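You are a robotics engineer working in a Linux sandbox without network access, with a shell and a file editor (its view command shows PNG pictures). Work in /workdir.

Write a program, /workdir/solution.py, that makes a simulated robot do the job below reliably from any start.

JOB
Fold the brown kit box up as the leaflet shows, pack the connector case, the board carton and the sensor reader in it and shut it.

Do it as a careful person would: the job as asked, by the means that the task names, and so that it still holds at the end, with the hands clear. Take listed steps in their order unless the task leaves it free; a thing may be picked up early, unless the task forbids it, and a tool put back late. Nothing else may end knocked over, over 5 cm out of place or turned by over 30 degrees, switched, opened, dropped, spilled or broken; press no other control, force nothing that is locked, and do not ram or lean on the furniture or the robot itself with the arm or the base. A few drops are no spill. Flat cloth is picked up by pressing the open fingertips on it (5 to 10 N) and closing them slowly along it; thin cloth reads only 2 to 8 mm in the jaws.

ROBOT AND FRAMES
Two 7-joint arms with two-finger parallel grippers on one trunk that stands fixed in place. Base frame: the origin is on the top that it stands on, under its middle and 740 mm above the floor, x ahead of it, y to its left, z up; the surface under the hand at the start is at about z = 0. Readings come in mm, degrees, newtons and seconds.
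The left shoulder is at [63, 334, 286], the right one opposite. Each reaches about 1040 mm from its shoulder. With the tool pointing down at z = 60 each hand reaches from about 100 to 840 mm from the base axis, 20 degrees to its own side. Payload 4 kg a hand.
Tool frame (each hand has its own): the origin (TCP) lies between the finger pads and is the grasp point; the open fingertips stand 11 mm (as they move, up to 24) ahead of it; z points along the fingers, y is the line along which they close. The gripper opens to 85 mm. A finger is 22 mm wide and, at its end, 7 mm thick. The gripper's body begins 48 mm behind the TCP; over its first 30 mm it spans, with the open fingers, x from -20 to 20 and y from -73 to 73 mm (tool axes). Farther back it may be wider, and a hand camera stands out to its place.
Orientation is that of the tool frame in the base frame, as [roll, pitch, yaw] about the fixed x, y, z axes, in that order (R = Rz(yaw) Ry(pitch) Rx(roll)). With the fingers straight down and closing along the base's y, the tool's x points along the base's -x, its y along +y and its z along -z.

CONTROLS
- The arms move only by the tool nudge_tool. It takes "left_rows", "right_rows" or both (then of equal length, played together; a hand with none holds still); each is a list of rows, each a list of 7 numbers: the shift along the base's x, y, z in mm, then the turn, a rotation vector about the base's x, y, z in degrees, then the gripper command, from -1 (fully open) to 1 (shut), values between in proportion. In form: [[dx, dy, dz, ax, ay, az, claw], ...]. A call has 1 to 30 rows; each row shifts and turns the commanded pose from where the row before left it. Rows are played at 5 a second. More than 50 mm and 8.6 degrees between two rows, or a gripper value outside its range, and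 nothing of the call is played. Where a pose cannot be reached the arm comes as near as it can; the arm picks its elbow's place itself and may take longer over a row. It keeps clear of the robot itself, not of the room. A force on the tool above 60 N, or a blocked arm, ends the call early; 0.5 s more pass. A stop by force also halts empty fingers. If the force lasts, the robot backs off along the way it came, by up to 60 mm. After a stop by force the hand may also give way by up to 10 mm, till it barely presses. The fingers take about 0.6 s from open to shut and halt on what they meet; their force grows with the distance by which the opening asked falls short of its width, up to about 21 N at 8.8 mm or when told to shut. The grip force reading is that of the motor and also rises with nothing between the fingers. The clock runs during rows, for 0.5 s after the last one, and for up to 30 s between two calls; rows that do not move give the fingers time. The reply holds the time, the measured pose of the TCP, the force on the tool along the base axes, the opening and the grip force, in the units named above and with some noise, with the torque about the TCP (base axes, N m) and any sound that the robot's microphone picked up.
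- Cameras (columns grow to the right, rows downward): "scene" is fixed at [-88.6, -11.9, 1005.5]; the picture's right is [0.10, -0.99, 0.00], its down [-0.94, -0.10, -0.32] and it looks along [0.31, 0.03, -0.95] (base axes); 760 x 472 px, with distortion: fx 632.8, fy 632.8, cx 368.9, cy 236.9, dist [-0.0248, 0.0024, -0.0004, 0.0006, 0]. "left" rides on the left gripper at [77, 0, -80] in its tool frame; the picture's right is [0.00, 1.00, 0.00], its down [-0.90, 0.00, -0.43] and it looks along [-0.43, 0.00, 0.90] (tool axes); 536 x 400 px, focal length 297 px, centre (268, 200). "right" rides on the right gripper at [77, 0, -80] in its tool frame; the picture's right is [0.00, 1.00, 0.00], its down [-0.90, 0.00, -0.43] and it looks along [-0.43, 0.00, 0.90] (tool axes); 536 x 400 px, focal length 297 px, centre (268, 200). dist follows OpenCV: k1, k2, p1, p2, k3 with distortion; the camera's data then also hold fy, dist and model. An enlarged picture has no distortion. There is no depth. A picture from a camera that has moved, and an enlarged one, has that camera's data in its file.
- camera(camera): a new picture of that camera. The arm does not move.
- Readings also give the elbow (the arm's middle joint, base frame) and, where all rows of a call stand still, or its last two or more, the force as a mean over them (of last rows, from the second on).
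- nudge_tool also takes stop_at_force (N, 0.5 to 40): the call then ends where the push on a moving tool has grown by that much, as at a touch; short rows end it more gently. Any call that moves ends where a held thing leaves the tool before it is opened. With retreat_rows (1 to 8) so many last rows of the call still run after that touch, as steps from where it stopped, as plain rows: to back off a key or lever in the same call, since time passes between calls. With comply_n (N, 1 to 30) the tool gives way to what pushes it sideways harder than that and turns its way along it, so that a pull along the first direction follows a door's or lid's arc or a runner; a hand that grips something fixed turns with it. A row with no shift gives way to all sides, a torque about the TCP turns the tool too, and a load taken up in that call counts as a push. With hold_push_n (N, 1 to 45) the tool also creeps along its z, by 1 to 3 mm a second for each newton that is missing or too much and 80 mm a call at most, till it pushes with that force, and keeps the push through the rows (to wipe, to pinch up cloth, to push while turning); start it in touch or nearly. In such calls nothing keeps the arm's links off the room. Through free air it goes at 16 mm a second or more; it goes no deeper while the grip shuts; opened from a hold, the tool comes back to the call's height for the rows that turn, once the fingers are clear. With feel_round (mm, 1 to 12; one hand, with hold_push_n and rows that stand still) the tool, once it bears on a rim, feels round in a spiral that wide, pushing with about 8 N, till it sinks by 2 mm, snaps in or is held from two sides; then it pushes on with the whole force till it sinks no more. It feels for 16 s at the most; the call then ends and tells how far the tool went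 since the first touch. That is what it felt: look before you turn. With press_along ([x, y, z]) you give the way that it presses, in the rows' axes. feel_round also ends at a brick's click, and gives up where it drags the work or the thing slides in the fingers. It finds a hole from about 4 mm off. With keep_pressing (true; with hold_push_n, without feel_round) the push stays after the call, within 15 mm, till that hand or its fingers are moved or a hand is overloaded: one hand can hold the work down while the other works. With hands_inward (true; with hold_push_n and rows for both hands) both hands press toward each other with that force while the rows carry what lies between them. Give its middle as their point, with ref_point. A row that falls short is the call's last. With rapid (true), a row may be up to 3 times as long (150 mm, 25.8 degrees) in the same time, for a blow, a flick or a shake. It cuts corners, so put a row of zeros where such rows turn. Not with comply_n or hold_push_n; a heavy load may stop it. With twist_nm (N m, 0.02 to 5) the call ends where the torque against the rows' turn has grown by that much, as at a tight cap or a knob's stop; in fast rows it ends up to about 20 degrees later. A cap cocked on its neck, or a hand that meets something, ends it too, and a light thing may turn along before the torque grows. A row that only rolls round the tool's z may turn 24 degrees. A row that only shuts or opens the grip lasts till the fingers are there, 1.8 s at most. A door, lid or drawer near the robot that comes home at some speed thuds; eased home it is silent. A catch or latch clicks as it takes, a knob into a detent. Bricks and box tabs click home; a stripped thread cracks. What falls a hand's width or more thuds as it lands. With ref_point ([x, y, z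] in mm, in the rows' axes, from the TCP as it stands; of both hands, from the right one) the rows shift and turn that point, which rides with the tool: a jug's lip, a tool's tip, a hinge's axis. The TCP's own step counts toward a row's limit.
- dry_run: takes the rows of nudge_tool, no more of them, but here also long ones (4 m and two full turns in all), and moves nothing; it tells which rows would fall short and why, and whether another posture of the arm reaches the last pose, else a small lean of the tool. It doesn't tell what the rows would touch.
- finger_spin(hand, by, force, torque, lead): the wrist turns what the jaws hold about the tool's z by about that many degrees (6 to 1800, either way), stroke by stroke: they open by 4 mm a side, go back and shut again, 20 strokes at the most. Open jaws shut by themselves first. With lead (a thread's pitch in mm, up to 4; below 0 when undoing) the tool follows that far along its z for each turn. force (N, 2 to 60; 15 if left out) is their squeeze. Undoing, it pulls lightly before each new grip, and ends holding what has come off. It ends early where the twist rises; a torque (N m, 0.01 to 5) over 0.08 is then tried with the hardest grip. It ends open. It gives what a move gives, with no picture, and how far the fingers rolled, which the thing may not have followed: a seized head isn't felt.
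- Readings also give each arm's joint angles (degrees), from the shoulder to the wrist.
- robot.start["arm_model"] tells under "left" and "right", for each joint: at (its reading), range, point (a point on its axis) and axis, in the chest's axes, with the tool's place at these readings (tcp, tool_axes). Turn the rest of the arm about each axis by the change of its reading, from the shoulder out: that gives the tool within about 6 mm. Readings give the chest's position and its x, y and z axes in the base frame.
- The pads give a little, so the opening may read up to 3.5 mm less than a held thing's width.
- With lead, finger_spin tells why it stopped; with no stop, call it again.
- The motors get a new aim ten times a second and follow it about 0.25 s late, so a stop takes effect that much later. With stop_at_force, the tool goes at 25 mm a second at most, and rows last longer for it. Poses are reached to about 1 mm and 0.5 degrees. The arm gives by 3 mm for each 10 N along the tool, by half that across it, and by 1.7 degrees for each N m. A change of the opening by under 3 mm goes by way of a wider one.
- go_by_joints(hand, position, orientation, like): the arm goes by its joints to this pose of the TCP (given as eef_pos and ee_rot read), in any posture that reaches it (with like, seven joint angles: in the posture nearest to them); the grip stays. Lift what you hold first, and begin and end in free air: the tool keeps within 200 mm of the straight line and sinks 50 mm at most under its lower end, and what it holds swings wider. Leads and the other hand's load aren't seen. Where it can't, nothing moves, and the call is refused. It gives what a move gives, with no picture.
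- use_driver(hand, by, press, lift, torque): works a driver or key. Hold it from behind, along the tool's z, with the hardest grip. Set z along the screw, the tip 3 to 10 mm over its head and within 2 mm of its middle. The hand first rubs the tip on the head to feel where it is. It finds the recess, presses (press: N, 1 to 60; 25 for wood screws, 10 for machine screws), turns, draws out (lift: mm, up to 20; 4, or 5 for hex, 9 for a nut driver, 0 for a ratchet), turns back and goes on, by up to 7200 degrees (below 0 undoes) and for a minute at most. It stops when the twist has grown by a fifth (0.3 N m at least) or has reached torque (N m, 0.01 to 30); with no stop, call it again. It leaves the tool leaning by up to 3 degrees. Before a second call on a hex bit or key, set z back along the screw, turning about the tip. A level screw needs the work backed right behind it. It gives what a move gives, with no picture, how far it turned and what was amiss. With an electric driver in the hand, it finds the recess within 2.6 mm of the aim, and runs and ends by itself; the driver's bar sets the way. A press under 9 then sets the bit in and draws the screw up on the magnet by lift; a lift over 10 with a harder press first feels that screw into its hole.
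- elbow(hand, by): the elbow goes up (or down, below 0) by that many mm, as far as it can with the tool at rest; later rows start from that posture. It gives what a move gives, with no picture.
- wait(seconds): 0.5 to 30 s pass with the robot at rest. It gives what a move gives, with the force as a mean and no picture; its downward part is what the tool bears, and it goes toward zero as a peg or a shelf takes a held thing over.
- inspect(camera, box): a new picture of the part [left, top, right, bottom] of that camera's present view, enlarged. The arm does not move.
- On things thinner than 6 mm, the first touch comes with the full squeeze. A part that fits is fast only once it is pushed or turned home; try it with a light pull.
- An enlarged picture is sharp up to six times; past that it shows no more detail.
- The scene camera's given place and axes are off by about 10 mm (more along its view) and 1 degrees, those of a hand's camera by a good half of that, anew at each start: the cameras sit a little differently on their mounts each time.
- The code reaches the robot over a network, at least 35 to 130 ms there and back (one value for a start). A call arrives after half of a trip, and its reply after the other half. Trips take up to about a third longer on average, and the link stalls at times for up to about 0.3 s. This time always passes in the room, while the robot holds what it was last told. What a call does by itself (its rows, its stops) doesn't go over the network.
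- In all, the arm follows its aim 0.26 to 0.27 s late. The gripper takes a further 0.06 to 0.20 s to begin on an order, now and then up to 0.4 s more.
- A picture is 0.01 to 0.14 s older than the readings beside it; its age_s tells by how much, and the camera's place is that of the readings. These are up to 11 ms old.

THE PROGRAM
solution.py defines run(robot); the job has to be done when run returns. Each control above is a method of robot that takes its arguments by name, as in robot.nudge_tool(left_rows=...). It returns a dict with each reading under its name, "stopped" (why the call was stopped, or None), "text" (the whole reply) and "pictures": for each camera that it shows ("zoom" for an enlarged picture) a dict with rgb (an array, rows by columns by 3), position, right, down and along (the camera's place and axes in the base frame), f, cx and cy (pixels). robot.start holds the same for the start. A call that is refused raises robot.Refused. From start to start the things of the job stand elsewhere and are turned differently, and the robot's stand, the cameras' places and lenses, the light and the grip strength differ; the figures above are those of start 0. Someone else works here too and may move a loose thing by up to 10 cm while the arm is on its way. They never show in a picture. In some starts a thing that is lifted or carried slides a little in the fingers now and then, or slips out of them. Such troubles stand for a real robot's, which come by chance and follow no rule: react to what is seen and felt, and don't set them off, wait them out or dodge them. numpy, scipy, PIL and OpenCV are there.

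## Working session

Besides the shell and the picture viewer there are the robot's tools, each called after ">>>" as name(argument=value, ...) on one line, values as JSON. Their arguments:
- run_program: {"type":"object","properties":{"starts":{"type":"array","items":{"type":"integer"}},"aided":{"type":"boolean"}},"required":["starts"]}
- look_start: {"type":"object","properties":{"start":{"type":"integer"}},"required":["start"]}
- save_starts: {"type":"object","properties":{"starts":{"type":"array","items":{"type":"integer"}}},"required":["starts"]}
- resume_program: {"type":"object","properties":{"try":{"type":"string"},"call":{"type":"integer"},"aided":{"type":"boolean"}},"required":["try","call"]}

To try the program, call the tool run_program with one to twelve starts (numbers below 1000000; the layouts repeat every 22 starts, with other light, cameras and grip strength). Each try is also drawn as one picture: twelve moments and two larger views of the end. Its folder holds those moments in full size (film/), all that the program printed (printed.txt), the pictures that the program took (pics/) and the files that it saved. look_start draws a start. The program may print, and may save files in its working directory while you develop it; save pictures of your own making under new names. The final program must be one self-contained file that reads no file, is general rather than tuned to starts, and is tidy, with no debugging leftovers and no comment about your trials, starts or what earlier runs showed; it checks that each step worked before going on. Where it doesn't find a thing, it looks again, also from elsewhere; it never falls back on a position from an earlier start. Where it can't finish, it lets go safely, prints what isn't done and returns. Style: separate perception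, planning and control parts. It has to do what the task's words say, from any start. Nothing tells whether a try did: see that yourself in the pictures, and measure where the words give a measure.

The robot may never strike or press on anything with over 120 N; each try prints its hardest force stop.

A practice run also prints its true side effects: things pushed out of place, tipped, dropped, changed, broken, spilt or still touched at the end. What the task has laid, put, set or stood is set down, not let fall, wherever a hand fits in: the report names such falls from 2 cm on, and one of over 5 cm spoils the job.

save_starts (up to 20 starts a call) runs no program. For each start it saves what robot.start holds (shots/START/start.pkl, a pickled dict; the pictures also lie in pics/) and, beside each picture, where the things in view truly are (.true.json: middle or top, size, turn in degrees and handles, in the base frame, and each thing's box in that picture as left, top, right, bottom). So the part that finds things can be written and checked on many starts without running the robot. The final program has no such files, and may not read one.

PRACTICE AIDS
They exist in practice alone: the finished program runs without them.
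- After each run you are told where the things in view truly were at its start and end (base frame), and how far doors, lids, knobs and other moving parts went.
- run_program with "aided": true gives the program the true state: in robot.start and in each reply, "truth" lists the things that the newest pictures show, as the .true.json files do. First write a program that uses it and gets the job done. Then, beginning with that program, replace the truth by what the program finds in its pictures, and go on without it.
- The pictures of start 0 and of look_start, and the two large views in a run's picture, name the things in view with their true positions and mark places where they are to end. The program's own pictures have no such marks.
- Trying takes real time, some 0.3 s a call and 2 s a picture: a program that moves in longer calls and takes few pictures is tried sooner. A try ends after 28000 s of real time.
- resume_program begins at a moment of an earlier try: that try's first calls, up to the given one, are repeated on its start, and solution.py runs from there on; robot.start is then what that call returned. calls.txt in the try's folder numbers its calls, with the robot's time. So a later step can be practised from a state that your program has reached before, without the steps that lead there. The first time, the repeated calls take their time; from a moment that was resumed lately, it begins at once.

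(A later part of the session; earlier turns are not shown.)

```bash
cd /workdir && cat fin/f_skills.py
```

```text
Hold = namedtuple("Hold", "at cam lean")  # where a hand presses the card down, in the box's axes
Crease = namedtuple("Crease", "hand along cam lean radii angle hold")  # along: at the lift and at the end of the bend
Ear = namedtuple("Ear", "hand cam bias hold")

CREASES = {  # card keeps little more than half of a bend, so each is bent far past its place
    "far side": Crease(RIGHT, (-20, -40), 180, (2, 0), (0.76, 0.76), 164, Hold((-40, 20), 180, (-6, 12))),
    "near side": Crease(RIGHT, (32, 42), 0, (0, 0), (0.76, 0.76), 164, Hold((40, 10), 0, (14, 12))),
    "far wing": Crease(LEFT, (160, 160), 180, (0, 8), (0.76, 1.2), 166, Hold((-45, 115), 0, (-8, -8))),
    "near wing": Crease(LEFT, (-160, -160), 180, (0, -8), (0.76, 1.2), 166, Hold((45, 140), -45, (15, 0))),
    "flap": Crease(LEFT, (-20, -20), 90, (8, 0), (0.76, 0.76), 112, Hold((-30, 110), -45, (0, -10)))}
ON_INNER_WALL = Hold((50, -120), -45, (15, 0))
EARS = {"far front ear": Ear(RIGHT, -45, 0, Hold((0, 120), 135, (8, 8))),
        "near front ear": Ear(LEFT, -135, 0, ON_INNER_WALL),
        "near back ear": Ear(LEFT, -25, -8, ON_INNER_WALL),
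        "far back ear": Ear(LEFT, 45, 0, ON_INNER_WALL)}
ON_BASE = Hold((-3, 20), 90, (10, 31))
ROOF = {"front wall": 90, "wall top": 80, "inner wall": 12}  # with the inner wall lying level on the ears
ROLL_V = -53.5  # the middle of the rolled front wall
ON_ROLL = Hold((-56, ROLL_V), 90, (-15, 22))


class Folder:
    """The hands' work on the box as it was last seen; confirm(hands) raises a Fault if it has moved since."""

    def __init__(self, rig, box, angles, confirm):
        self.rig, self.box, self.angles, self.confirm = rig, box, angles, confirm

    def holding(self, hold, height):
        return self.box.tip((*hold.at, height), hold.cam, hold.lean)

    def hover(self, poses, spare=0.0):
        self.rig.fly(poses, spare)
        self.confirm(list(poses))

    def engage(self, hand, hold, way, force, spare=0.0):
        """Bring a hand down its way of three poses, and the other one onto the card, which it then presses down."""
        rig, holder = self.rig, other(hand)
        self.hover({holder: self.holding(hold, 55), hand: way[0]}, spare)
        rig.go({holder: self.holding(hold, 9), hand: way[1]}, 20, 1)
        rig.trim(*HANDS)
        if rig.force(holder)[2] > 6:
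            raise Fault("the holding hand came down on something")
        self.confirm(HANDS)
        rig.go({holder: self.holding(hold, 3 - force / 2.3), hand: way[2]}, 5, 1)
        rig.press(holder, force)

    def slide(self, carry):
        """Clamp the blank by the edges of its wings and slide it."""
        rig = self.rig

        def poses(frame, clear, height):
            return clamp(rig.room, frame, carry.grips, clear, height)
        self.hover(poses(self.box, 8, 55), carry.spare)
        rig.go(poses(self.box, 8, 8), 20, 1)
        rig.trim(*HANDS)
        self.confirm(HANDS)
        rig.go(poses(self.box, 8, 0), 3)
        rig.go(poses(self.box, -4.5, 0), 3, 1)
        if (rig.force(RIGHT) - rig.force(LEFT)) @ self.box.axes[:, 0] < 4:
            raise Fault("the blank is not between the hands")
        way = [poses(frame, -4.5, 0.5) for frame in carry.frames]
        rig.go({hand: [pair[hand] for pair in way] for hand in HANDS}, 15, 1)
        rig.go(poses(carry.frames[-1], 6, 1), 4)
        rig.lift(*HANDS)

    def crease(self, name):
        """Lift a panel by pushing on its free edge, and bend it over."""
        rig, box, panel, how = self.rig, self.box, PANELS[name], CREASES[name]
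        out, across, hand = heading(panel.out), heading(panel.out + 90), how.hand
        outline = np.array(panel.outline)
        hinge = panel.hinge @ out[:2]
        length, width = (outline @ out[:2]).max() - hinge, np.ptp(outline @ across[:2])
        shift, preload, sink = 0.0, 6.0, 1.5

        def finger(reach, height, along=how.along[0]):
            point = out * (hinge + shift + reach + PAD_HALF_WIDTH) + across * along + UP * height
            return box.tip(point, how.cam, how.lean)

        def over(a):
            radius = length * np.interp(a, (125, 160), how.radii)
            return finger(polar(radius, a)[0] + polar(CREASE_Z, a)[1],
                          polar(min(radius, length), a)[1] + CREASE_Z - polar(CREASE_Z, a)[0],
                          np.interp(a, (60, 100), how.along))
        self.engage(hand, how.hold, [finger(length + 7, z) for z in (55, 6, -1)], 30)
        if self.angles[name] < 12:
            reach = length - 4
            for _ in range(4):
                rig.go({hand: finger(reach, -sink)}, 4, 1)
                missing = 4.0 * width / length - rig.force(hand) @ box.axes @ out
                if missing < 1.5:
                    break
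                reach -= np.clip(missing / 1.8, 1, 4)
                sink += np.clip(rig.measured(hand).p[2] - finger(reach, 0).p[2], 0, 2)
            else:
                raise Fault("the finger met no edge")
            preload = (rig.measured(hand).p - rig.aim[hand].p) @ box.axes @ out
            shift = reach + preload - length + 0.5
            lift = [finger(polar(length, a)[0] - preload, 1 - sink + polar(0.9 * length, a)[1])
                    for a in range(5, 30, 5)]
            back = [finger(length + 2, polar(0.9 * length, 25)[1] - 6), finger(length + 3, 0.5 - sink / 2)]
            rig.go({hand: lift + back}, 6)
        low = polar(length, 8)[1] + sink / 2
        rig.go({hand: [finger(polar(length, a)[0] - preload * np.interp(a, (8, 60), (0.95, 0.2)),
                              polar(length, a)[1] - low) for a in (8, 13, 20, 28, 36, 44, 52, 60)]}, 6)
        if self.angles[name] < 45 and rig.force(hand) @ box.axes @ out < 0.8:
            raise Fault("the edge slipped off the finger")
        rig.go({hand: [over(a) for a in np.linspace(70, how.angle, 7)]}, 6)
        for _ in range(3):
            high = rig.measured(hand).p[2] - over(how.angle).p[2]
            if high < 1 or rig.force(hand)[2] > 35:
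                break
            rig.go({hand: raised(rig.aim[hand], -min(1.3 * high, 7))}, 4)
        rig.go({hand: [rig.aim[hand]] * 4 + [over(a) for a in np.linspace(how.angle, 65, 6)[1:]]}, 12)
        rig.lift(*HANDS)

    def ear(self, name):
        """Sweep an ear round its upright hinge, low down and leaning away from it."""
        rig, how = self.rig, EARS[name]
        s, t, R = SIDES[name.split()[0]], ENDS[name.split()[1]], tool_axes(how.cam)

        def finger(a, height=5.0, off=0.0):
            cos, sin = polar(1.0, a)
            along, normal = np.array([-s * sin, t * cos, 0]), np.array([s * cos, t * sin, 0])
            support = PAD_HALF_WIDTH * abs(normal @ R[:, 0]) + PAD_THICKNESS * abs(normal @ R[:, 1])
            point = ([s * 78, t * SIDE_V, height] + np.interp(a, (0, 90), (35, 31)) * along
                     + (CREASE_Z + support + off) * normal)
            return self.box.tip(point, how.cam, (np.interp(a, (-10, 15), (0, 7)) * normal + how.bias * along)[:2])
        first = np.clip(self.angles[name] + 4, -55, -35)
        self.engage(how.hand, how.hold, [finger(first, z, 9) for z in (55, 9, 5)], 22, 20)
        rig.go({how.hand: [finger(a) for a in np.linspace(first, 70, 9)]}, 9)
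        rig.go({how.hand: [finger(a) for a in np.linspace(70, 155 if t > 0 else 164, 8)[1:]]}, 8, 3, stop_at_force=15)
        rig.go({how.hand: [finger(130), finger(95), finger(65), finger(65, 58)]}, 18)
        rig.lift(other(how.hand))

    def stand(self, name):
        """Push a side that has sunk back upright."""
        s = SIDES[name.split()[0]]

        def finger(u, height):
            return self.box.tip((s * u, 25, height), s * 45)
        self.engage(LEFT, ON_INNER_WALL, [finger(106, 58), finger(106, 33), finger(100, 33)], 22)
        self.rig.go({LEFT: finger(86.5, 33)}, 4, 1)
        self.rig.go({LEFT: [finger(100, 33), finger(100, 58)]}, 20)
        self.rig.lift(RIGHT)

    def astride(self, v, z, w=42.0, u=24.0):
        """The fingers across the front wall, with the inner pad's end at v, z."""
        return self.box.tip((u, v - w / 2, z), 0, (np.interp(v, (-130, -60), (16, 6)), 0), w)

    def raise_front(self):
        """Lift the front panels by their side edge, push them upright, and bend the inner wall over the ears."""
        rig = self.rig

        def beside(a, off, z=0.0):
            reach, height = polar(68, a)
            return self.box.tip((71.2 + PAD_HALF_WIDTH + off, -BASE_V - reach, height + z), 0)

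        def wall(a):
            reach, height = polar(82, a)
            return self.astride(-BASE_V - reach - np.interp(a, (20, 90), (4, 8)), height - 14)

        def roof(a):
            reach, height = polar(33, a)
            return self.astride(-BASE_V + reach - polar(8, a)[1], 42.5 + height)
        behind = [self.astride(-BASE_V - 92, z) for z in (80, 14)]
        if self.angles["front wall"] < 20:
            self.engage(RIGHT, ON_BASE, [beside(0, 8, 55), beside(0, 8, 6), beside(0, 6, -1)], 40, 50)
            rig.go({RIGHT: beside(0, -6, -1)}, 4, 1)
            rig.go({RIGHT: [beside(a, -6, -1) for a in (*range(5, 45, 5), 50, 60, 70, 80)]}, 8)
            if rig.force(RIGHT) @ self.box.axes[:, 0] < 2.5:
                raise Fault("the edge slipped off the finger")
            rig.go({RIGHT: [beside(70, -4), beside(60, 10)]}, 15)
            rig.go({RIGHT: [beside(60, 10, 20)] + behind}, 25, 1)
            rig.trim(RIGHT)
        else:
            self.engage(RIGHT, ON_BASE, behind + behind[1:], 40, 50)
        rig.go({RIGHT: [wall(a) for a in range(20, 91, 10)]}, 10)
        rig.go({RIGHT: [roof(a) for a in range(75, -1, -15)]}, 6)

    def regain_front(self):
        """Draw front panels that are already creased back over the ears."""
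        way = []
        for t in np.linspace(0, 1, 7):
            angles = {name: angle + t * max(ROOF.get(name, 0) - angle, 0) for name, angle in self.angles.items()}
            R, shift = placements(Frame(0, 0, 0), angles)["inner wall"]
            way.append(self.astride(*(R @ [0, -129, 0] + shift)[1:]))
        self.engage(RIGHT, ON_BASE, [raised(way[0], z) for z in (40, 16, 8)], 40, 50)
        self.rig.go({RIGHT: way}, 5, stop_at_force=18)

    def squeeze_front(self):
        """Lead the inner wall down with the inner fingertip, while the outer finger backs the front wall."""
        rig = self.rig

        def backing(w, z, u):
            return self.astride(w - BASE_V - 4, z, w, u)
        rig.go({RIGHT: self.astride(-25, 31)}, 5, 1, stop_at_force=18)
        # The pad would stick to the card and curl up, did it not also slide along the wall.
        for way in ([backing(29, 29, 24), backing(29, 24, 14)], backing(25.5, 16, 0), backing(22, 9, -12)):
            rig.go({RIGHT: way}, 5, 1, stop_at_force=22)
        rig.go({RIGHT: backing(16, 11, -12)}, 4)
        for pull in (5, 8, 11):  # the fingers alone are too weak to draw the tabs over the floor
            rig.go({RIGHT: [self.pinching(14, 0, -12, pull / 2), self.pinching(16, 0, -12, pull)]}, 2, 1)
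            rig.go({RIGHT: self.pinching(13, 0, -12)}, 3, 1)
            if rig.measured(RIGHT).w < 12:
                break

    def latch_front(self):
        """Push the pinched inner wall down till its tabs click; if need be again, and with the other hand too."""
        rig = self.rig
        rig.go({RIGHT: self.pinching(-2, 0, -12)}, 3, 1)
        if "click" not in rig.sounds:
            rig.go({RIGHT: self.pinching(5, 14, -12)}, 4, 2)
            rig.go({RIGHT: [self.pinching(12, 14, 40), self.pinching(12, 0, 40)]}, 6, 3)
            rig.go({RIGHT: self.pinching(-3, 0, 40)}, 3, 1)
        if "click" not in rig.sounds:
            rig.go({LEFT: [self.holding(ON_BASE, 58), self.holding(ON_ROLL, 58), self.holding(ON_ROLL, 44)]}, 20)
            rig.go({LEFT: self.holding(ON_ROLL, 26)}, 3, 2)

    def roll_front(self):
        """Roll the inner wall in over the ears, and push its tabs into their slots."""
        rig = self.rig
        rig.sounds.clear()
        if self.angles["front wall"] > 82:
            self.engage(RIGHT, ON_BASE, [self.pinching(z, 35, -12) for z in (60, 50, 50)], 40, 50)
            rig.go({RIGHT: [self.pinching(13, 35, -12), self.pinching(13, 0, -12)]}, 5, 3, stop_at_force=18)
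        else:
            (self.raise_front if self.angles["wall top"] < 25 else self.regain_front)()
            self.squeeze_front()
        if 6 < rig.measured(RIGHT).w < 12:
            self.latch_front()
        along = self.box.local(rig.aim[RIGHT].p)[0]
        rig.go({RIGHT: [self.pinching(9, 0, along), self.astride(-19, 9, 50, along)]}, 3, 3)
        rig.lift(RIGHT, by=70)
        rig.lift(LEFT)
        if "click" not in rig.sounds:
            raise Fault("the tabs did not click home")

    def pinching(self, height, w, u=0.0, pull=0.0, box=None):
        return (box or self.box).tip((u, ROLL_V - pull, height), 0, (6, 0), w)

    def drag(self, goal):
        """Pinch the rolled front wall and draw the box to the goal."""
        rig = self.rig
        rig.fly({LEFT: RESTS[LEFT]})
        self.hover({RIGHT: self.pinching(58, 26)}, 30)
        rig.go({RIGHT: self.pinching(22, 26)}, 12, 1)
        rig.trim(RIGHT)
        rig.go({RIGHT: self.pinching(22, 0)}, 5, 3)
        if rig.measured(RIGHT).w < 4:
            raise Fault("the front wall is not in the fingers")
        rig.go({RIGHT: self.pinching(22, 0, box=goal)}, 12, 1)
        rig.go({RIGHT: self.pinching(22, 26, box=goal)}, 5, 3)
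        rig.lift(RIGHT)

    def back_wall(self):
        """Raise the lid by a wing, then push it from behind till the back wall stands against the ears."""
        rig, box, hinge = self.rig, self.box, np.array([0, BASE_V, CREASE_Z])

        def on_wing(a, w, height=9.0):
            pose, R = tip_pose((LID_U, 158, height), tool_axes(90, (0, 27)), w), turn([a, 0, 0])
            return box.place(Pose(hinge + R @ (pose.p - hinge), R @ pose.R, w))

        def behind(a):
            lean = np.interp(a, (30, 90), (8, 0)), np.interp(a, (30, 120), (0, 8))
            if a <= 90:
                v, z = polar(143.6, a)
                v, z = v + 1.5 - np.interp(a, (70, 90), (35, 0)) * np.tan(np.radians(lean[1])), max(z - 35, 12)
            else:
                v, z = np.add(polar(68, a), polar(1.5, a - 90)) + [0, 40.5]
            return box.tip((0, BASE_V + v + PAD_HALF_WIDTH, z - 3), 90, lean)
        hold, start = Hold((0, 0), -90, (13, -24)), box.tip((0, 234, 95), 90, (8, 0))
        if self.angles["back wall"] + self.angles["lid"] < 10:
            self.engage(LEFT, hold, [on_wing(0, 26, z) for z in (55, 9, 9)], 20)
            rig.go({LEFT: on_wing(0, 0)}, 5, 1)
            rig.go({LEFT: [on_wing(a, 0) for a in range(6, 48, 6)]}, 12)
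            rig.go({LEFT: [on_wing(30, 0), on_wing(18, 0), on_wing(18, 26), on_wing(18, 26, 50)]}, 20)
            rig.go({LEFT: [start, raised(start, -83)]})
            rig.trim(LEFT)
        else:
            self.engage(LEFT, hold, [start, raised(start, -83), raised(start, -83)], 20)
        rig.go({LEFT: [behind(a) for a in range(12, 103, 10)]}, 12, 2)
        rig.go({LEFT: [behind(a) for a in range(90, 30, -10)] + [raised(start, -50)]}, 25)
        rig.lift(RIGHT, by=60)

    def corner(self, v, z, cam, across, tilt, w, toward, side=0):
        """The pose with the fingertip corner that leads in a direction at v, z; side picks a finger by its v."""
        R = turn([-tilt, 0, 0]) @ tool_axes(cam, (across, 0))
        ys = [s * y for s in (-1, 1) if side * s * R[1, 1] >= 0 for y in (w / 2, w / 2 + PAD_THICKNESS)]
        corners = np.array([(x, y, finger_length(w)) for x in (-PAD_HALF_WIDTH, PAD_HALF_WIDTH) for y in ys]) @ R.T
        best = corners[np.argmax(corners[:, 1:] @ toward)]
        return self.box.place(Pose(np.array([-corners[:, 0].mean(), v - best[1], z - best[2]]), R, w))

    def shut(self):
        """The left hand leads the lid down and backs the box, while the right one tucks the flap in."""
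        rig, span = self.rig, 62.0

        def edge(v, z, tilt=-20):
            return self.corner(v, z, -90, 13, tilt, 0, (1, -1))

        def behind(a):
            if a <= 60:
                v, z = polar(143.6, a)
                return self.corner(BASE_V + v - 10, z - 22, 0, 16, 38, span, (-1, 0), -1)
            v, z = polar(np.interp(a, (60, 90), (118, 94)), a)
            return self.corner(BASE_V + v + 1.5, z + 1.5, 0, 14, 40, span, (-1, 0), -1)

        def on_lid(a):
            (v, z), (out, rise) = polar(55, 90 + a), polar(1.5, a)
            return self.corner(BASE_V + v + out, 40.5 + z + rise, 0, 12, 42, span, (-out, -rise), -1)

        def fork(a, off=0.0):
            """One finger behind the back wall, the other on the lid."""
            tilt = np.interp(a, (52, 90), (42, 14))
            v, (cos, sin) = 59.0 - polar(span, tilt)[0], polar(1.0, a)
            return self.corner(v, 40.5 + ((BASE_V - v) * cos + 1.5 + off) / sin, 0, 12, tilt, span, (0.3, -1), -1)
        rear = self.box.local(Shape(self.box, self.angles).points)[:, 1].max()
        ready = self.corner(max(rear + 14, 175), 45, 0, 16, 38, span, (-1, 0), -1)
        self.hover({RIGHT: edge(-45, 68), LEFT: raised(ready, 80)}, 45)
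        rig.go({RIGHT: edge(-45, 53), LEFT: ready}, 20, 1)
        rig.trim(*HANDS)
        rig.go({RIGHT: edge(-45, 39)}, 5)
        rig.press(RIGHT, 25)
        rig.go({LEFT: [behind(a) for a in range(30, 91, 10)]}, 12)
        rig.go({LEFT: [on_lid(a) for a in (10, 20, 30, 40, 46)] + [fork(52)]}, 8, 1)
        if rig.force(LEFT)[2] > 6:
            raise Fault("a wing caught on a side")
        rig.go({RIGHT: raised(rig.aim[RIGHT], 14)}, 5)
        rig.go({RIGHT: [edge(-64, 60), edge(-64, 113), edge(-43, 113), edge(-43, 104)]}, 20, 1)
        rig.trim(RIGHT)
        for a, z, tilt in ((53, 97, -20), (56, 86, -20), (60, 76, -20), (65, 66, -18), (71, 55, -15), (77, 45, -12)):
            rig.go({RIGHT: edge(-43, z, tilt), LEFT: fork(a, 0.5)}, 4)
        rig.go({LEFT: fork(80)}, 3)
        rig.go({RIGHT: edge(-53, 46, -12)}, 3)
        rig.go({LEFT: fork(87)}, 3, 1)
        rig.go({RIGHT: [edge(-53, 65, -12), edge(-36, 65, -25)]}, 15)
        rig.go({RIGHT: edge(-36, 44, -25)}, 5, 1)
        rig.lift(LEFT, by=50)
        rig.lift(RIGHT, by=50)


def move_item(rig, grip, stages):
    """From just above the first stage, pick an item up and set it down, by touch, at the last."""
    hand, wide, tight = grip.hand, approach_opening(grip), grip.width - 12

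    def carry(way):
        rig.go({hand: [holding(grip, stage, tight) for stage in way]}, 20, 1, carrying=True)
        if rig.measured(hand).w < grip.width - 7:
            raise Fault("the item slipped out")
        rig.trim(hand)
    rig.trim(hand)
    rig.go({hand: holding(grip, stages[0], wide)}, 8, 1, stop_at_force=12)
    rig.go({hand: holding(grip, stages[0], tight)}, settle=3)
    if abs(rig.measured(hand).w - grip.width + 1.5) > 4.5:
        raise Fault("the item is not in the fingers")
    try:
        carry(stages[1:-1])
        if rig.lower(hand, holding(grip, stages[-1], tight)) > ITEM_HEIGHT + 6:
            carry(stages[-2:0:-1])
            raise Fault("the item came down on a wall")
    except Fault:
        if rig.measured(hand).w > grip.width - 7:
            on_bench = holding(grip, stages[0]._replace(z=0.0), tight)
            rig.lower(hand, raised(rig.aim[hand], on_bench.p[2] - rig.aim[hand].p[2]))
        raise
    rig.go({hand: rig.aim[hand]._replace(w=grip.width + 5)}, settle=3)
    rig.lift(hand, by=60)
```

```bash
cd /workdir && cat fin/g_job.py fin/x_dev.py fin/y_log.py exp/rest.py
```

```text
# --------------------------------------------------------------------------
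# The job
# --------------------------------------------------------------------------

SURVEY_PLACES = [((250, 170), (250, -110)), ((260, 300), (260, -10)), ((220, 90), (220, -200))]  # of the two hands
SURVEY_TURNS = [((180, 180), 8), ((-90, 90), 0), ((0, 0), 0)]  # the camera side of each hand, and their lean
BASE_MIDDLE, LID_MIDDLE = (0, 0, 0), (0, 120, 0)

# least: the angles that show it done; outcomes: how the card may stand after it; hidden: no picture can show all of it
Fold = namedtuple("Fold", "what skill arguments place target least outcomes hidden", defaults=[False])


def wall_folds():
    for side in SIDES:
        name = f"{side} side"
        yield Fold(f"fold up the {name}", Folder.crease, [name], FOLDING_PLACE, BASE_MIDDLE, {name: 82},
                   [{name: 87, f"{side} front ear": -39, f"{side} back ear": -39}])
    for name in EARS:
        yield Fold(f"fold in the {name}", Folder.ear, [name], FOLDING_PLACE, BASE_MIDDLE, {name: 73},
                   [{name: 82, PANELS[name].parent: 80}])
    for side in SIDES:
        name = f"{side} side"
        yield Fold(f"stand the {name} upright", Folder.stand, [name], FOLDING_PLACE, BASE_MIDDLE, {name: 83},
                   [{name: 87}])
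    rolled, *sprung = (dict(zip(ROOF, angles)) for angles in ((89, 80, 99), (51, 57, 33), (36, 1, 1), (60, 27, 16)))
    held = {f"{side} {part}": 89 for side in SIDES for part in ("side", "front ear")}
    yield Fold("roll the front wall over the ears", Folder.roll_front, [], FOLDING_PLACE, BASE_MIDDLE,
               {"front wall": 83}, [{**rolled, **held}] + sprung, hidden=True)


def lid_folds():
    for name, least, rest in (("far wing", 84, 88), ("flap", 38, 55), ("near wing", 84, 88)):
        yield Fold(f"fold the lid's {name}", Folder.crease, [name], PACKING_PLACE, LID_MIDDLE, {name: least},
                   [{name: rest}])
    yield Fold("raise the back wall", Folder.back_wall, [], PACKING_PLACE, BASE_MIDDLE, {"back wall": 28},
               [{"back wall": 41, "lid": 0}])


SHUT = Fold("shut the lid and tuck its flap in", Folder.shut, [], PACKING_PLACE, BASE_MIDDLE,
            {"back wall": 80, "lid": 85},
            [{"back wall": 87, "lid": 91, "flap": 88}, {"back wall": 45, "lid": 35, "flap": 55}])


class Job:
    def __init__(self, robot):
        self.room, self.sight = Room(robot.start), Sight()
        self.rig = Rig(robot, self.room)
        self.failed_grips, self.alarms = [], 0

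    def stages(self):
        """What there is to do, in its order."""
        def folding(folds):
            return [(fold.what, functools.partial(self.fold, fold)) for fold in folds]
        return ([("find the things", self.begin), ("make room for the folding", self.line_up)]
                + folding(wall_folds()) + folding(lid_folds())
                + [(f"pack the {name}", functools.partial(self.pack, name)) for name in ITEMS] + folding([SHUT]))

    def attempt(self, motion, *arguments):
        """Tell whether a motion went as planned; if not, the hands are let free."""
        try:
            motion(*arguments)
        except Fault as fault:
            print("A motion failed:", fault)
            self.rig.withdraw()
            return False
        return True

    # Looking

    def views(self, hands):
        return self.sight.adjusted([self.rig.view(hand) for hand in hands])

    def begin(self):
        self.rig.go({hand: pose._replace(p=np.array([min(pose.p[0], x), pose.p[1], max(pose.p[2], 290)]))
                     for (hand, pose), x in zip(self.rig.aim.items(), (400, 290))})
        views = self.survey()
        leaflet = find_leaflet(views)
        self.room.leaflet = Frame(*leaflet.world((-3, 0, 0))[:2], leaflet.yaw)
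        self.room.bench_end = find_bench_end(views) or self.room.bench_end

    def survey(self, outcomes=()):
        """Look over the bench from above, and from other places too till everything is found."""
        rig, sight, views = self.rig, self.sight, []
        missing = ["box"]
        for places in SURVEY_PLACES:
            for cams, lean in SURVEY_TURNS:
                poses = {hand: Pose(np.array([*place, 290.0]), tool_axes(cam, (lean, 0)), FULL_OPENING)
                         for hand, place, cam in zip(HANDS, places, cams)}
                self.attempt(rig.fly, poses, 0, 260)
                views += [rig.view(hand) for hand in HANDS]
            if sight.find_box(sight.adjusted(views), outcomes):
                self.room.box = Shape(sight.box, sight.angles).points
                missing = sight.follow_items(views)
                if not missing:
                    return views
        raise Fault(f"not found: {', '.join(missing)}")

    def look(self, box, target, outcomes=()):
        """Look with both hands at a point of the box, which should be in that frame; search for what is not seen."""
        rig, sight = self.rig, self.sight
        self.room.box = np.vstack([Shape(box, angles).points for angles in sight.guesses(outcomes)])
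        self.attempt(rig.fly, {hand: lookout(self.room, hand, rig.aim[hand], box.world(target)) for hand in HANDS})
        views = self.views(HANDS)
        if not sight.follow_box(views, outcomes, box) or sight.follow_items(views):
            self.survey(outcomes)
        self.room.box = Shape(sight.box, sight.angles).points

    def confirm(self, hands):
        """A glance from close by; shadows can mislead it, so it may stop a fold only twice."""
        if self.alarms < 2 and self.sight.has_moved(self.views(hands)):
            self.alarms += 1
            raise Fault("the box is not where it was")

    def folder(self):
        return Folder(self.rig, self.sight.box, self.sight.angles, self.confirm)

    # The items

    def obstacles(self, name):
        sight = self.sight
        return np.vstack([box_spheres(sight.box, sight.angles)]
                         + [item_spheres(each, frame) for each, frame in sight.items.items() if each != name])

    def pick_and_place(self, name, grip, stages):
        """Take a last look at an item from just above it, move it, and see where it has come to lie."""
        rig, sight, start = self.rig, self.sight, stages[0].frame
        rig.go({grip.hand: raised(holding(grip, stages[0], approach_opening(grip)), 24)}, 25, 1, stop_at_force=12)
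        seen, likeness = sight.measure_item(self.views([grip.hand]), name, start.centre)
        if likeness < (0.33 if grip.shift else 0.48) or not alike(seen, start, 10, 10):
            raise Fault(f"the {name} is not where it was")
        seen = Frame(*seen.centre[:2], start.yaw + wrap(seen.yaw - start.yaw, 180))
        move_item(rig, grip, [stage._replace(frame=seen) for stage in stages[:2]] + stages[2:])
        sight.items[name] = stages[-1].frame
        sight.follow_item(self.views([grip.hand]), name)
        if sight.items[name] is None:
            raise Fault(f"the {name} is not where it was put")

    def carry(self, name, goals, hands, cams, holds=CENTRED):
        """Try to move an item to one of the goals; tell whether there was a way."""
        sight = self.sight
        start = Stage(sight.items[name], sight.floor(sight.items[name].centre))
        for _ in range(8):
            options = grip_options(self.room, name, start, goals, hands, cams, holds, self.failed_grips)
            plan = plan_move(self.room, name, start, options, sight.box, self.obstacles(name))
            if plan is None:
                break
            grip, stages = plan
            above, idle = raised(holding(grip, start, approach_opening(grip)), 70), other(grip.hand)
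            if not self.attempt(self.rig.fly, {grip.hand: above, idle: RESTS[idle]}, grip.spare):
                self.failed_grips.append(grip)
                continue
            if not self.attempt(self.pick_and_place, name, grip, stages):
                self.failed_grips.append(grip)
                sight.items[name] = None
                self.survey()
            return True
        return False

    def draw_out(self, name):
        """Take an item out of a corner by whatever part of it can be reached."""
        places = [Stage(place, 0.0) for place in free_nearby(name, self.sight.items[name], self.obstacles(name))]
        return self.carry(name, places, HANDS, BY_SIDES + BY_ENDS, ANYHOW)

    def park(self, name, way=(), own_side=False):
        frame = self.sight.items[name]
        hands = [nearer_hand(frame)] if own_side else HANDS
        free = free_parking(self.room, name, FOLDING_PLACE, way, self.obstacles(name))
        places = [Stage(place, 0.0) for place in free
                  if nearer_hand(place) in hands and not alike(place, frame, 15, 15)]
        return self.carry(name, places, hands, BY_SIDES + BY_ENDS)

    def line_up(self):
        """While the blank is flat, lay the items where they are easy to pack from, the farthest first."""
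        sight = self.sight
        for name in 2 * sorted(ITEMS, key=lambda name: -np.linalg.norm(sight.items[name].centre)):
            if not any(alike(sight.items[name], place, 30, 90) for place in PARKING[:3]):
                self.park(name, [sight.box] + plan_carry(self.room, sight.box, FOLDING_PLACE).frames, own_side=True)

    def clear(self, way=()):
        """Move the items that lie where the blank or the fingers have to go."""
        for _ in range(8):
            hindering = [name for name, frame in self.sight.items.items() if name not in self.sight.packed()
                         and any(spare_room(FOLDING_PLACE, way, p) < 6 for p in item_points(name, frame, 0, 6)[::3])]
            if not hindering:
                return
            if not (any(self.park(name, way) for name in hindering) or any(map(self.draw_out, hindering))):
                break
        raise Fault("an item is in the way")

    def pack(self, name):
        sight = self.sight
        for _ in range(8):
            if name in sight.packed():
                return
            self.bring(PACKING_PLACE)
            goal, cams = slot(sight.box, name, sight.packed())
            if not (self.carry(name, [goal], HANDS, cams) or self.park(name) or self.draw_out(name)):
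                raise Fault(f"the {name} is out of reach")
            self.look(sight.box, BASE_MIDDLE)
        if name not in sight.packed():
            raise Fault(f"the {name} is not in the box")

    # The box

    def bring(self, place):
        """Slide the box to a working place: by its wings while they are flat, later by its front wall."""
        sight = self.sight
        for _ in range(5):
            if sight.box.apart(place, 100) < 14:
                return
            if sight.angles["front wall"] > 83:
                moved = self.attempt(self.folder().drag, place)
            else:
                self.clear([sight.box] + plan_carry(self.room, sight.box, place).frames)
                moved = self.attempt(self.folder().slide, plan_carry(self.room, sight.box, place))
            self.look(place if moved else sight.box, (0, 45, 0))
        raise Fault("the box cannot be brought to where both hands reach it")

    def fold(self, fold):
        """Use a skill till the pictures show it done; each repeat makes a little less do."""
        sight, self.alarms = self.sight, 0
        for leeway in (0, 2, 4, 6, 8):
            self.bring(fold.place)
            self.clear()
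            felt_right = self.attempt(fold.skill, self.folder(), *fold.arguments)
            self.look(sight.box, fold.target, fold.outcomes)
            looks_right = all(sight.angles[name] >= least - leeway for name, least in fold.least.items())
            if looks_right and (felt_right or not fold.hidden or leeway > 2):
                return
        raise Fault("the card does not stay where it should")


def run(robot):
    job = Job(robot)
    stages = job.stages()
    for k, (_, stage) in enumerate(stages):
        try:
            stage()
        except (Fault, ValueError) as fault:
            job.rig.withdraw()
            print(f"Stopped: {fault}. Not done: {'; '.join(what for what, _ in stages[k:])}.")
            return
    print("The box is folded, packed and shut.")


# ---- dev only ----
import os, sys, time, pickle, traceback
np.set_printoptions(precision=1, suppress=True, linewidth=200)
REAL = '/runs/' in os.getcwd()
_log = open('log.txt', 'w') if REAL else sys.stdout
_print = print
def print(*a, **k): _print(*a, **k, file=_log); _log.flush()
T0 = time.time(); I = lambda a: ' '.join('%d' % round(x) for x in a)
TN = {n: 'brown kit box ' + n.replace('far', 'right').replace('near', 'left').replace('wing', 'lid wing').replace('flap', 'lid flap') for n in PANELS}
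AB = {n: ''.join(w[0] for w in n.split()) for n in PANELS}; AB.update({'front wall': 'FW', 'back wall': 'BW', 'wall top': 'WT', 'inner wall': 'IW', 'lid': 'L', 'flap': 'F'})
class D: truth = {}; n = 0; tag = ''; job = None; last = {}; worst = {}
def note(r):
    for t in r.get('truth') or []: D.truth[t['name']] = dict(t, n=D.n)
def tframe(name): t = D.truth[name]; return Frame(*t['centre'][:2], t['yaw'])
def tangles(): return {n: D.truth[TN[n]]['now'] if TN[n] in D.truth else 0.0 for n in PANELS}
def changes():
    if 'brown kit box' not in D.truth: return ''
    now = {AB[n]: '%d' % round(a) for n, a in tangles().items()}
    for k, n in (('box', 'brown kit box'), *((n[:4], n) for n in ITEMS)):
        if n in D.truth: t = D.truth[n]; now[k] = '(%s y%d%s)' % (I(t['centre']), t['yaw'], ' t%d' % t['tilt'] if t['tilt'] else '')
    s = ' '.join('%s=%s' % kv for kv in now.items() if D.last.get(kv[0], '0') != kv[1]); D.last = now; return s
def why(room, rows, q, widths):
    q = dict(q); B = {h: room.arms[h].spheres(q[h], widths[h]) for h in HANDS}; worst = (1e9,); ws = (1e9,)
    def g(n, a, b):
        d = np.linalg.norm(a[:, None, :3] - b[None, :, :3], axis=2) - a[:, 3:] - b[:, 3]; k = np.unravel_index(d.argmin(), d.shape)
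        return (round(d.min()), n, int(k[0]), int(k[1]))
    for i in range(len(next(iter(rows.values())))):
        for h, P in rows.items():
            a = room.arms[h]; q[h] = a.follow(q[h], P[i])
            if q[h] is None: return (-99, 'noik', h), (-99,)
            B[h] = a.spheres(q[h], P[i].w); s = np.minimum(q[h] - a.limits[:, 0], a.limits[:, 1] - q[h]); ws = min(ws, (round(s.min()), h[0] + 'j%d' % (s.argmin() + 1)))
            worst = min(worst, g(h[0] + '-post', B[h], room.post), g(h[0] + '-col', B[h][:-13], a.column), g(h[0] + '-ocol', B[h], room.arms[other(h)].column),
                        (round((room.off_leaflet(B[h][:, :3]) - B[h][:, 3]).min()), h[0] + '-leaf'), (round(room.clearance(h, B[h])) + .5, h[0] + '-lamp'))
        worst = min(worst, g('l-r', B['left'], B['right']))
    return worst, ws
def site():
    return next(('%s:%d' % (f.name, f.lineno) for f in traceback.extract_stack()[::-1] if f.name not in
                 ('site', 'call', '_c', '_p', 'play', 'go', 'lift', 'press', 'swing', 'fly', 'view', 'views', '<listcomp>', 'hover', 'lower', '_v')), '')
_call, _play, _view = Rig.call, Rig.play, Rig.view
def _c(s, name, **k):
    r = _call(s, name, **k); D.n += 1; note(r)
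    if not REAL or name == 'camera': return r
    known = ('time', 'left_', 'right_', 'chest', 'stops so far', 'right joints', 'left joints', 'hardest')
    extra = [l[:150].split('; the commanded')[0] for l in r['text'].split('\n') if l and not l.startswith(known)]
    F = ['%s F%s w%.0f z%.1f' % (h[0], I(s.force(h)), s.reply[h + '_width'], s.measured(h).p[2] - finger_length(s.measured(h).w)) for h in HANDS if np.linalg.norm(s.force(h)) > 2.5 or h + '_rows' in k]
    print('  #%d t%.0f %s%s' % (D.n, r['time'], site(), ' J' if name == 'go_by_joints' else ''), *F, changes(), *extra)
    return r
def _p(s, rows, **o):
    c, k = why(s.room, rows, s.joints(), s.widths())
    if c[0] < 1 or k[0] < 0.5: print('  !', D.tag, site(), *c, '|', *k)
    _play(s, rows, **o)
def _v(s, hand):
    if not REAL: s.call('camera', camera=hand); return None
    r = s.call('camera', camera=hand); p = r['pictures'][hand]; sg = D.job.sight
    pickle.dump(dict(pic=p, cam=hand, tag=D.tag, site=site(), n=D.n, q=s.joints(), pose={h: tuple(s.measured(h)) for h in HANDS}, truth=dict(D.truth),
                     mounts=sg.mounts, colours=sg.colours, angles=dict(sg.angles), box=sg.box and (*sg.box.centre[:2], sg.box.yaw)), open('shot%03d.pkl' % D.n, 'wb'))
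    return View(hand, p, s.room.body(s.joints(), s.widths()))
Rig.call, Rig.play, Rig.view = _c, _p, _v
_attempt, _init = Job.attempt, Job.__init__
def _a(s, motion, *a):
    if motion.__name__ == 'fly': return _attempt(s, motion, *a)
    D.tag = motion.__name__ + ''.join(' ' + x for x in a if isinstance(x, str))
    print('>', D.tag, '#%d t%.0f real %.0f' % (D.n, s.rig.reply['time'], time.time() - T0)) if REAL else 0; ok = _attempt(s, motion, *a)
    if not REAL and ok: s.rig.robot.effect(motion, a, s)
    return ok
def _i(s, robot):
    if 'arm_model' not in robot.start: robot.start['arm_model'] = pickle.load(open('/workdir/shots/6/start.pkl', 'rb'))['arm_model']
    _init(s, robot); D.job = s; note(robot.start)
Job.attempt, Job.__init__ = _a, _i
_move = move_item
def move_item(rig, grip, stages):
    print('  move', *grip, 'z%d n%d' % (max(x.z for x in stages), len(stages)), I(stages[0].frame.centre[:2]), '>', I(stages[-1].frame.centre[:2])); _move(rig, grip, stages)
    if not REAL: rig.robot.moved(stages)
def use_truth(s, *a):
    s.box, s.angles = tframe('brown kit box'), tangles()
    s.items.update({n: tframe(n) for n in ITEMS if n in D.truth})
_run = run
def run(robot):
    try: _run(robot)
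    except Exception: print(traceback.format_exc()[-900:])
    print('END #%d t%.0f real %.0f' % (D.n, D.job.rig.reply['time'], time.time() - T0), *(['%s=%d' % (AB[n], round(a)) for n, a in tangles().items()] if REAL and D.truth else []))
def ferr(f, n, per=360):
    if f is None: return 'None'
    if n not in D.truth: return '(%s y%d)' % (I(f.centre[:2]), f.yaw)
    t = tframe(n); return '%.1f/%.1f' % (np.linalg.norm((f.centre - t.centre)[:2]), wrap(f.yaw - t.yaw, per))
_fb, _fi, _mi, _fit, _fitem = Sight.follow_box, Sight.follow_item, Sight.measure_item, fit_box, fit_item
def fit_box(*a, **k): D.fit = _fit(*a, **k); return D.fit
def _1(s, views, outcomes, near):
    ok = _fb(s, views, outcomes, near); ta = tangles()
    print('  see', 'box' if ok else 'LOST', ferr(s.box, 'brown kit box'), 'n%d s%.2f' % D.fit[1:], *['%s %d/%d' % (AB[n], s.angles[n], ta[n]) for n in PANELS if any(n in x for x in outcomes)]); return ok
def _2(s, views, name):
    old = s.items[name]; D.lk = []; _fi(s, views, name)
    if s.items[name] is not old or old is None: print('  see', name[:4], ferr(s.items[name], name, 180), *D.lk)
def _3(s, views, name, near):
    r = _mi(s, views, name, near)
    if sys._getframe(1).f_code.co_name == 'pick_and_place': print('  see low', name[:4], ferr(r[0], name, 180), '%.2f' % r[1])
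    else: D.lk.append('%.2f' % r[1])
    return r
_hm = Sight.has_moved
def _4(s, views):
    r = _hm(s, views); print('  see moved' if r else '  see still', 'n%d s%.2f d%.1f' % (*D.fit[1:], D.fit.frame.apart(s.box, 100))); return r
Sight.follow_box, Sight.follow_item, Sight.measure_item, Sight.has_moved = _1, _2, _3, _4


_sb = search_box
def search_box(v, a): return _sb(v, a) if D.job.sight.box else [tframe('brown kit box')]
def run(robot):
    job = Job(robot)
    for c in ('scene', 'left', 'right'): job.rig.call('camera', camera=c)
    job.sight.angles = {n: float(round(a)) if TN[n] in D.truth else {'base': 0., 'wall top': 82., 'inner wall': 97., 'flap': 55., 'back wall': 40., 'lid': 2.}.get(n, 88.) for n, a in tangles().items()}; print(changes())
    job.room.box = Shape(tframe('brown kit box'), job.sight.angles).points
    stages = job.stages(); k = [w for w, _ in stages].index(FROM)
    job.stages = lambda: [stages[0]] + BEFORE(job) + stages[k:]
    globals()['Job'] = lambda robot: job
    try: _run(robot)
    except Exception: print(traceback.format_exc()[-900:])
    print('END #%d t%.0f real %.0f' % (D.n, job.rig.reply['time'], time.time() - T0), *['%s=%d' % (AB[n], round(a)) for n, a in tangles().items()])
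FROM, BEFORE = 'pack the connector case', lambda job: []
```

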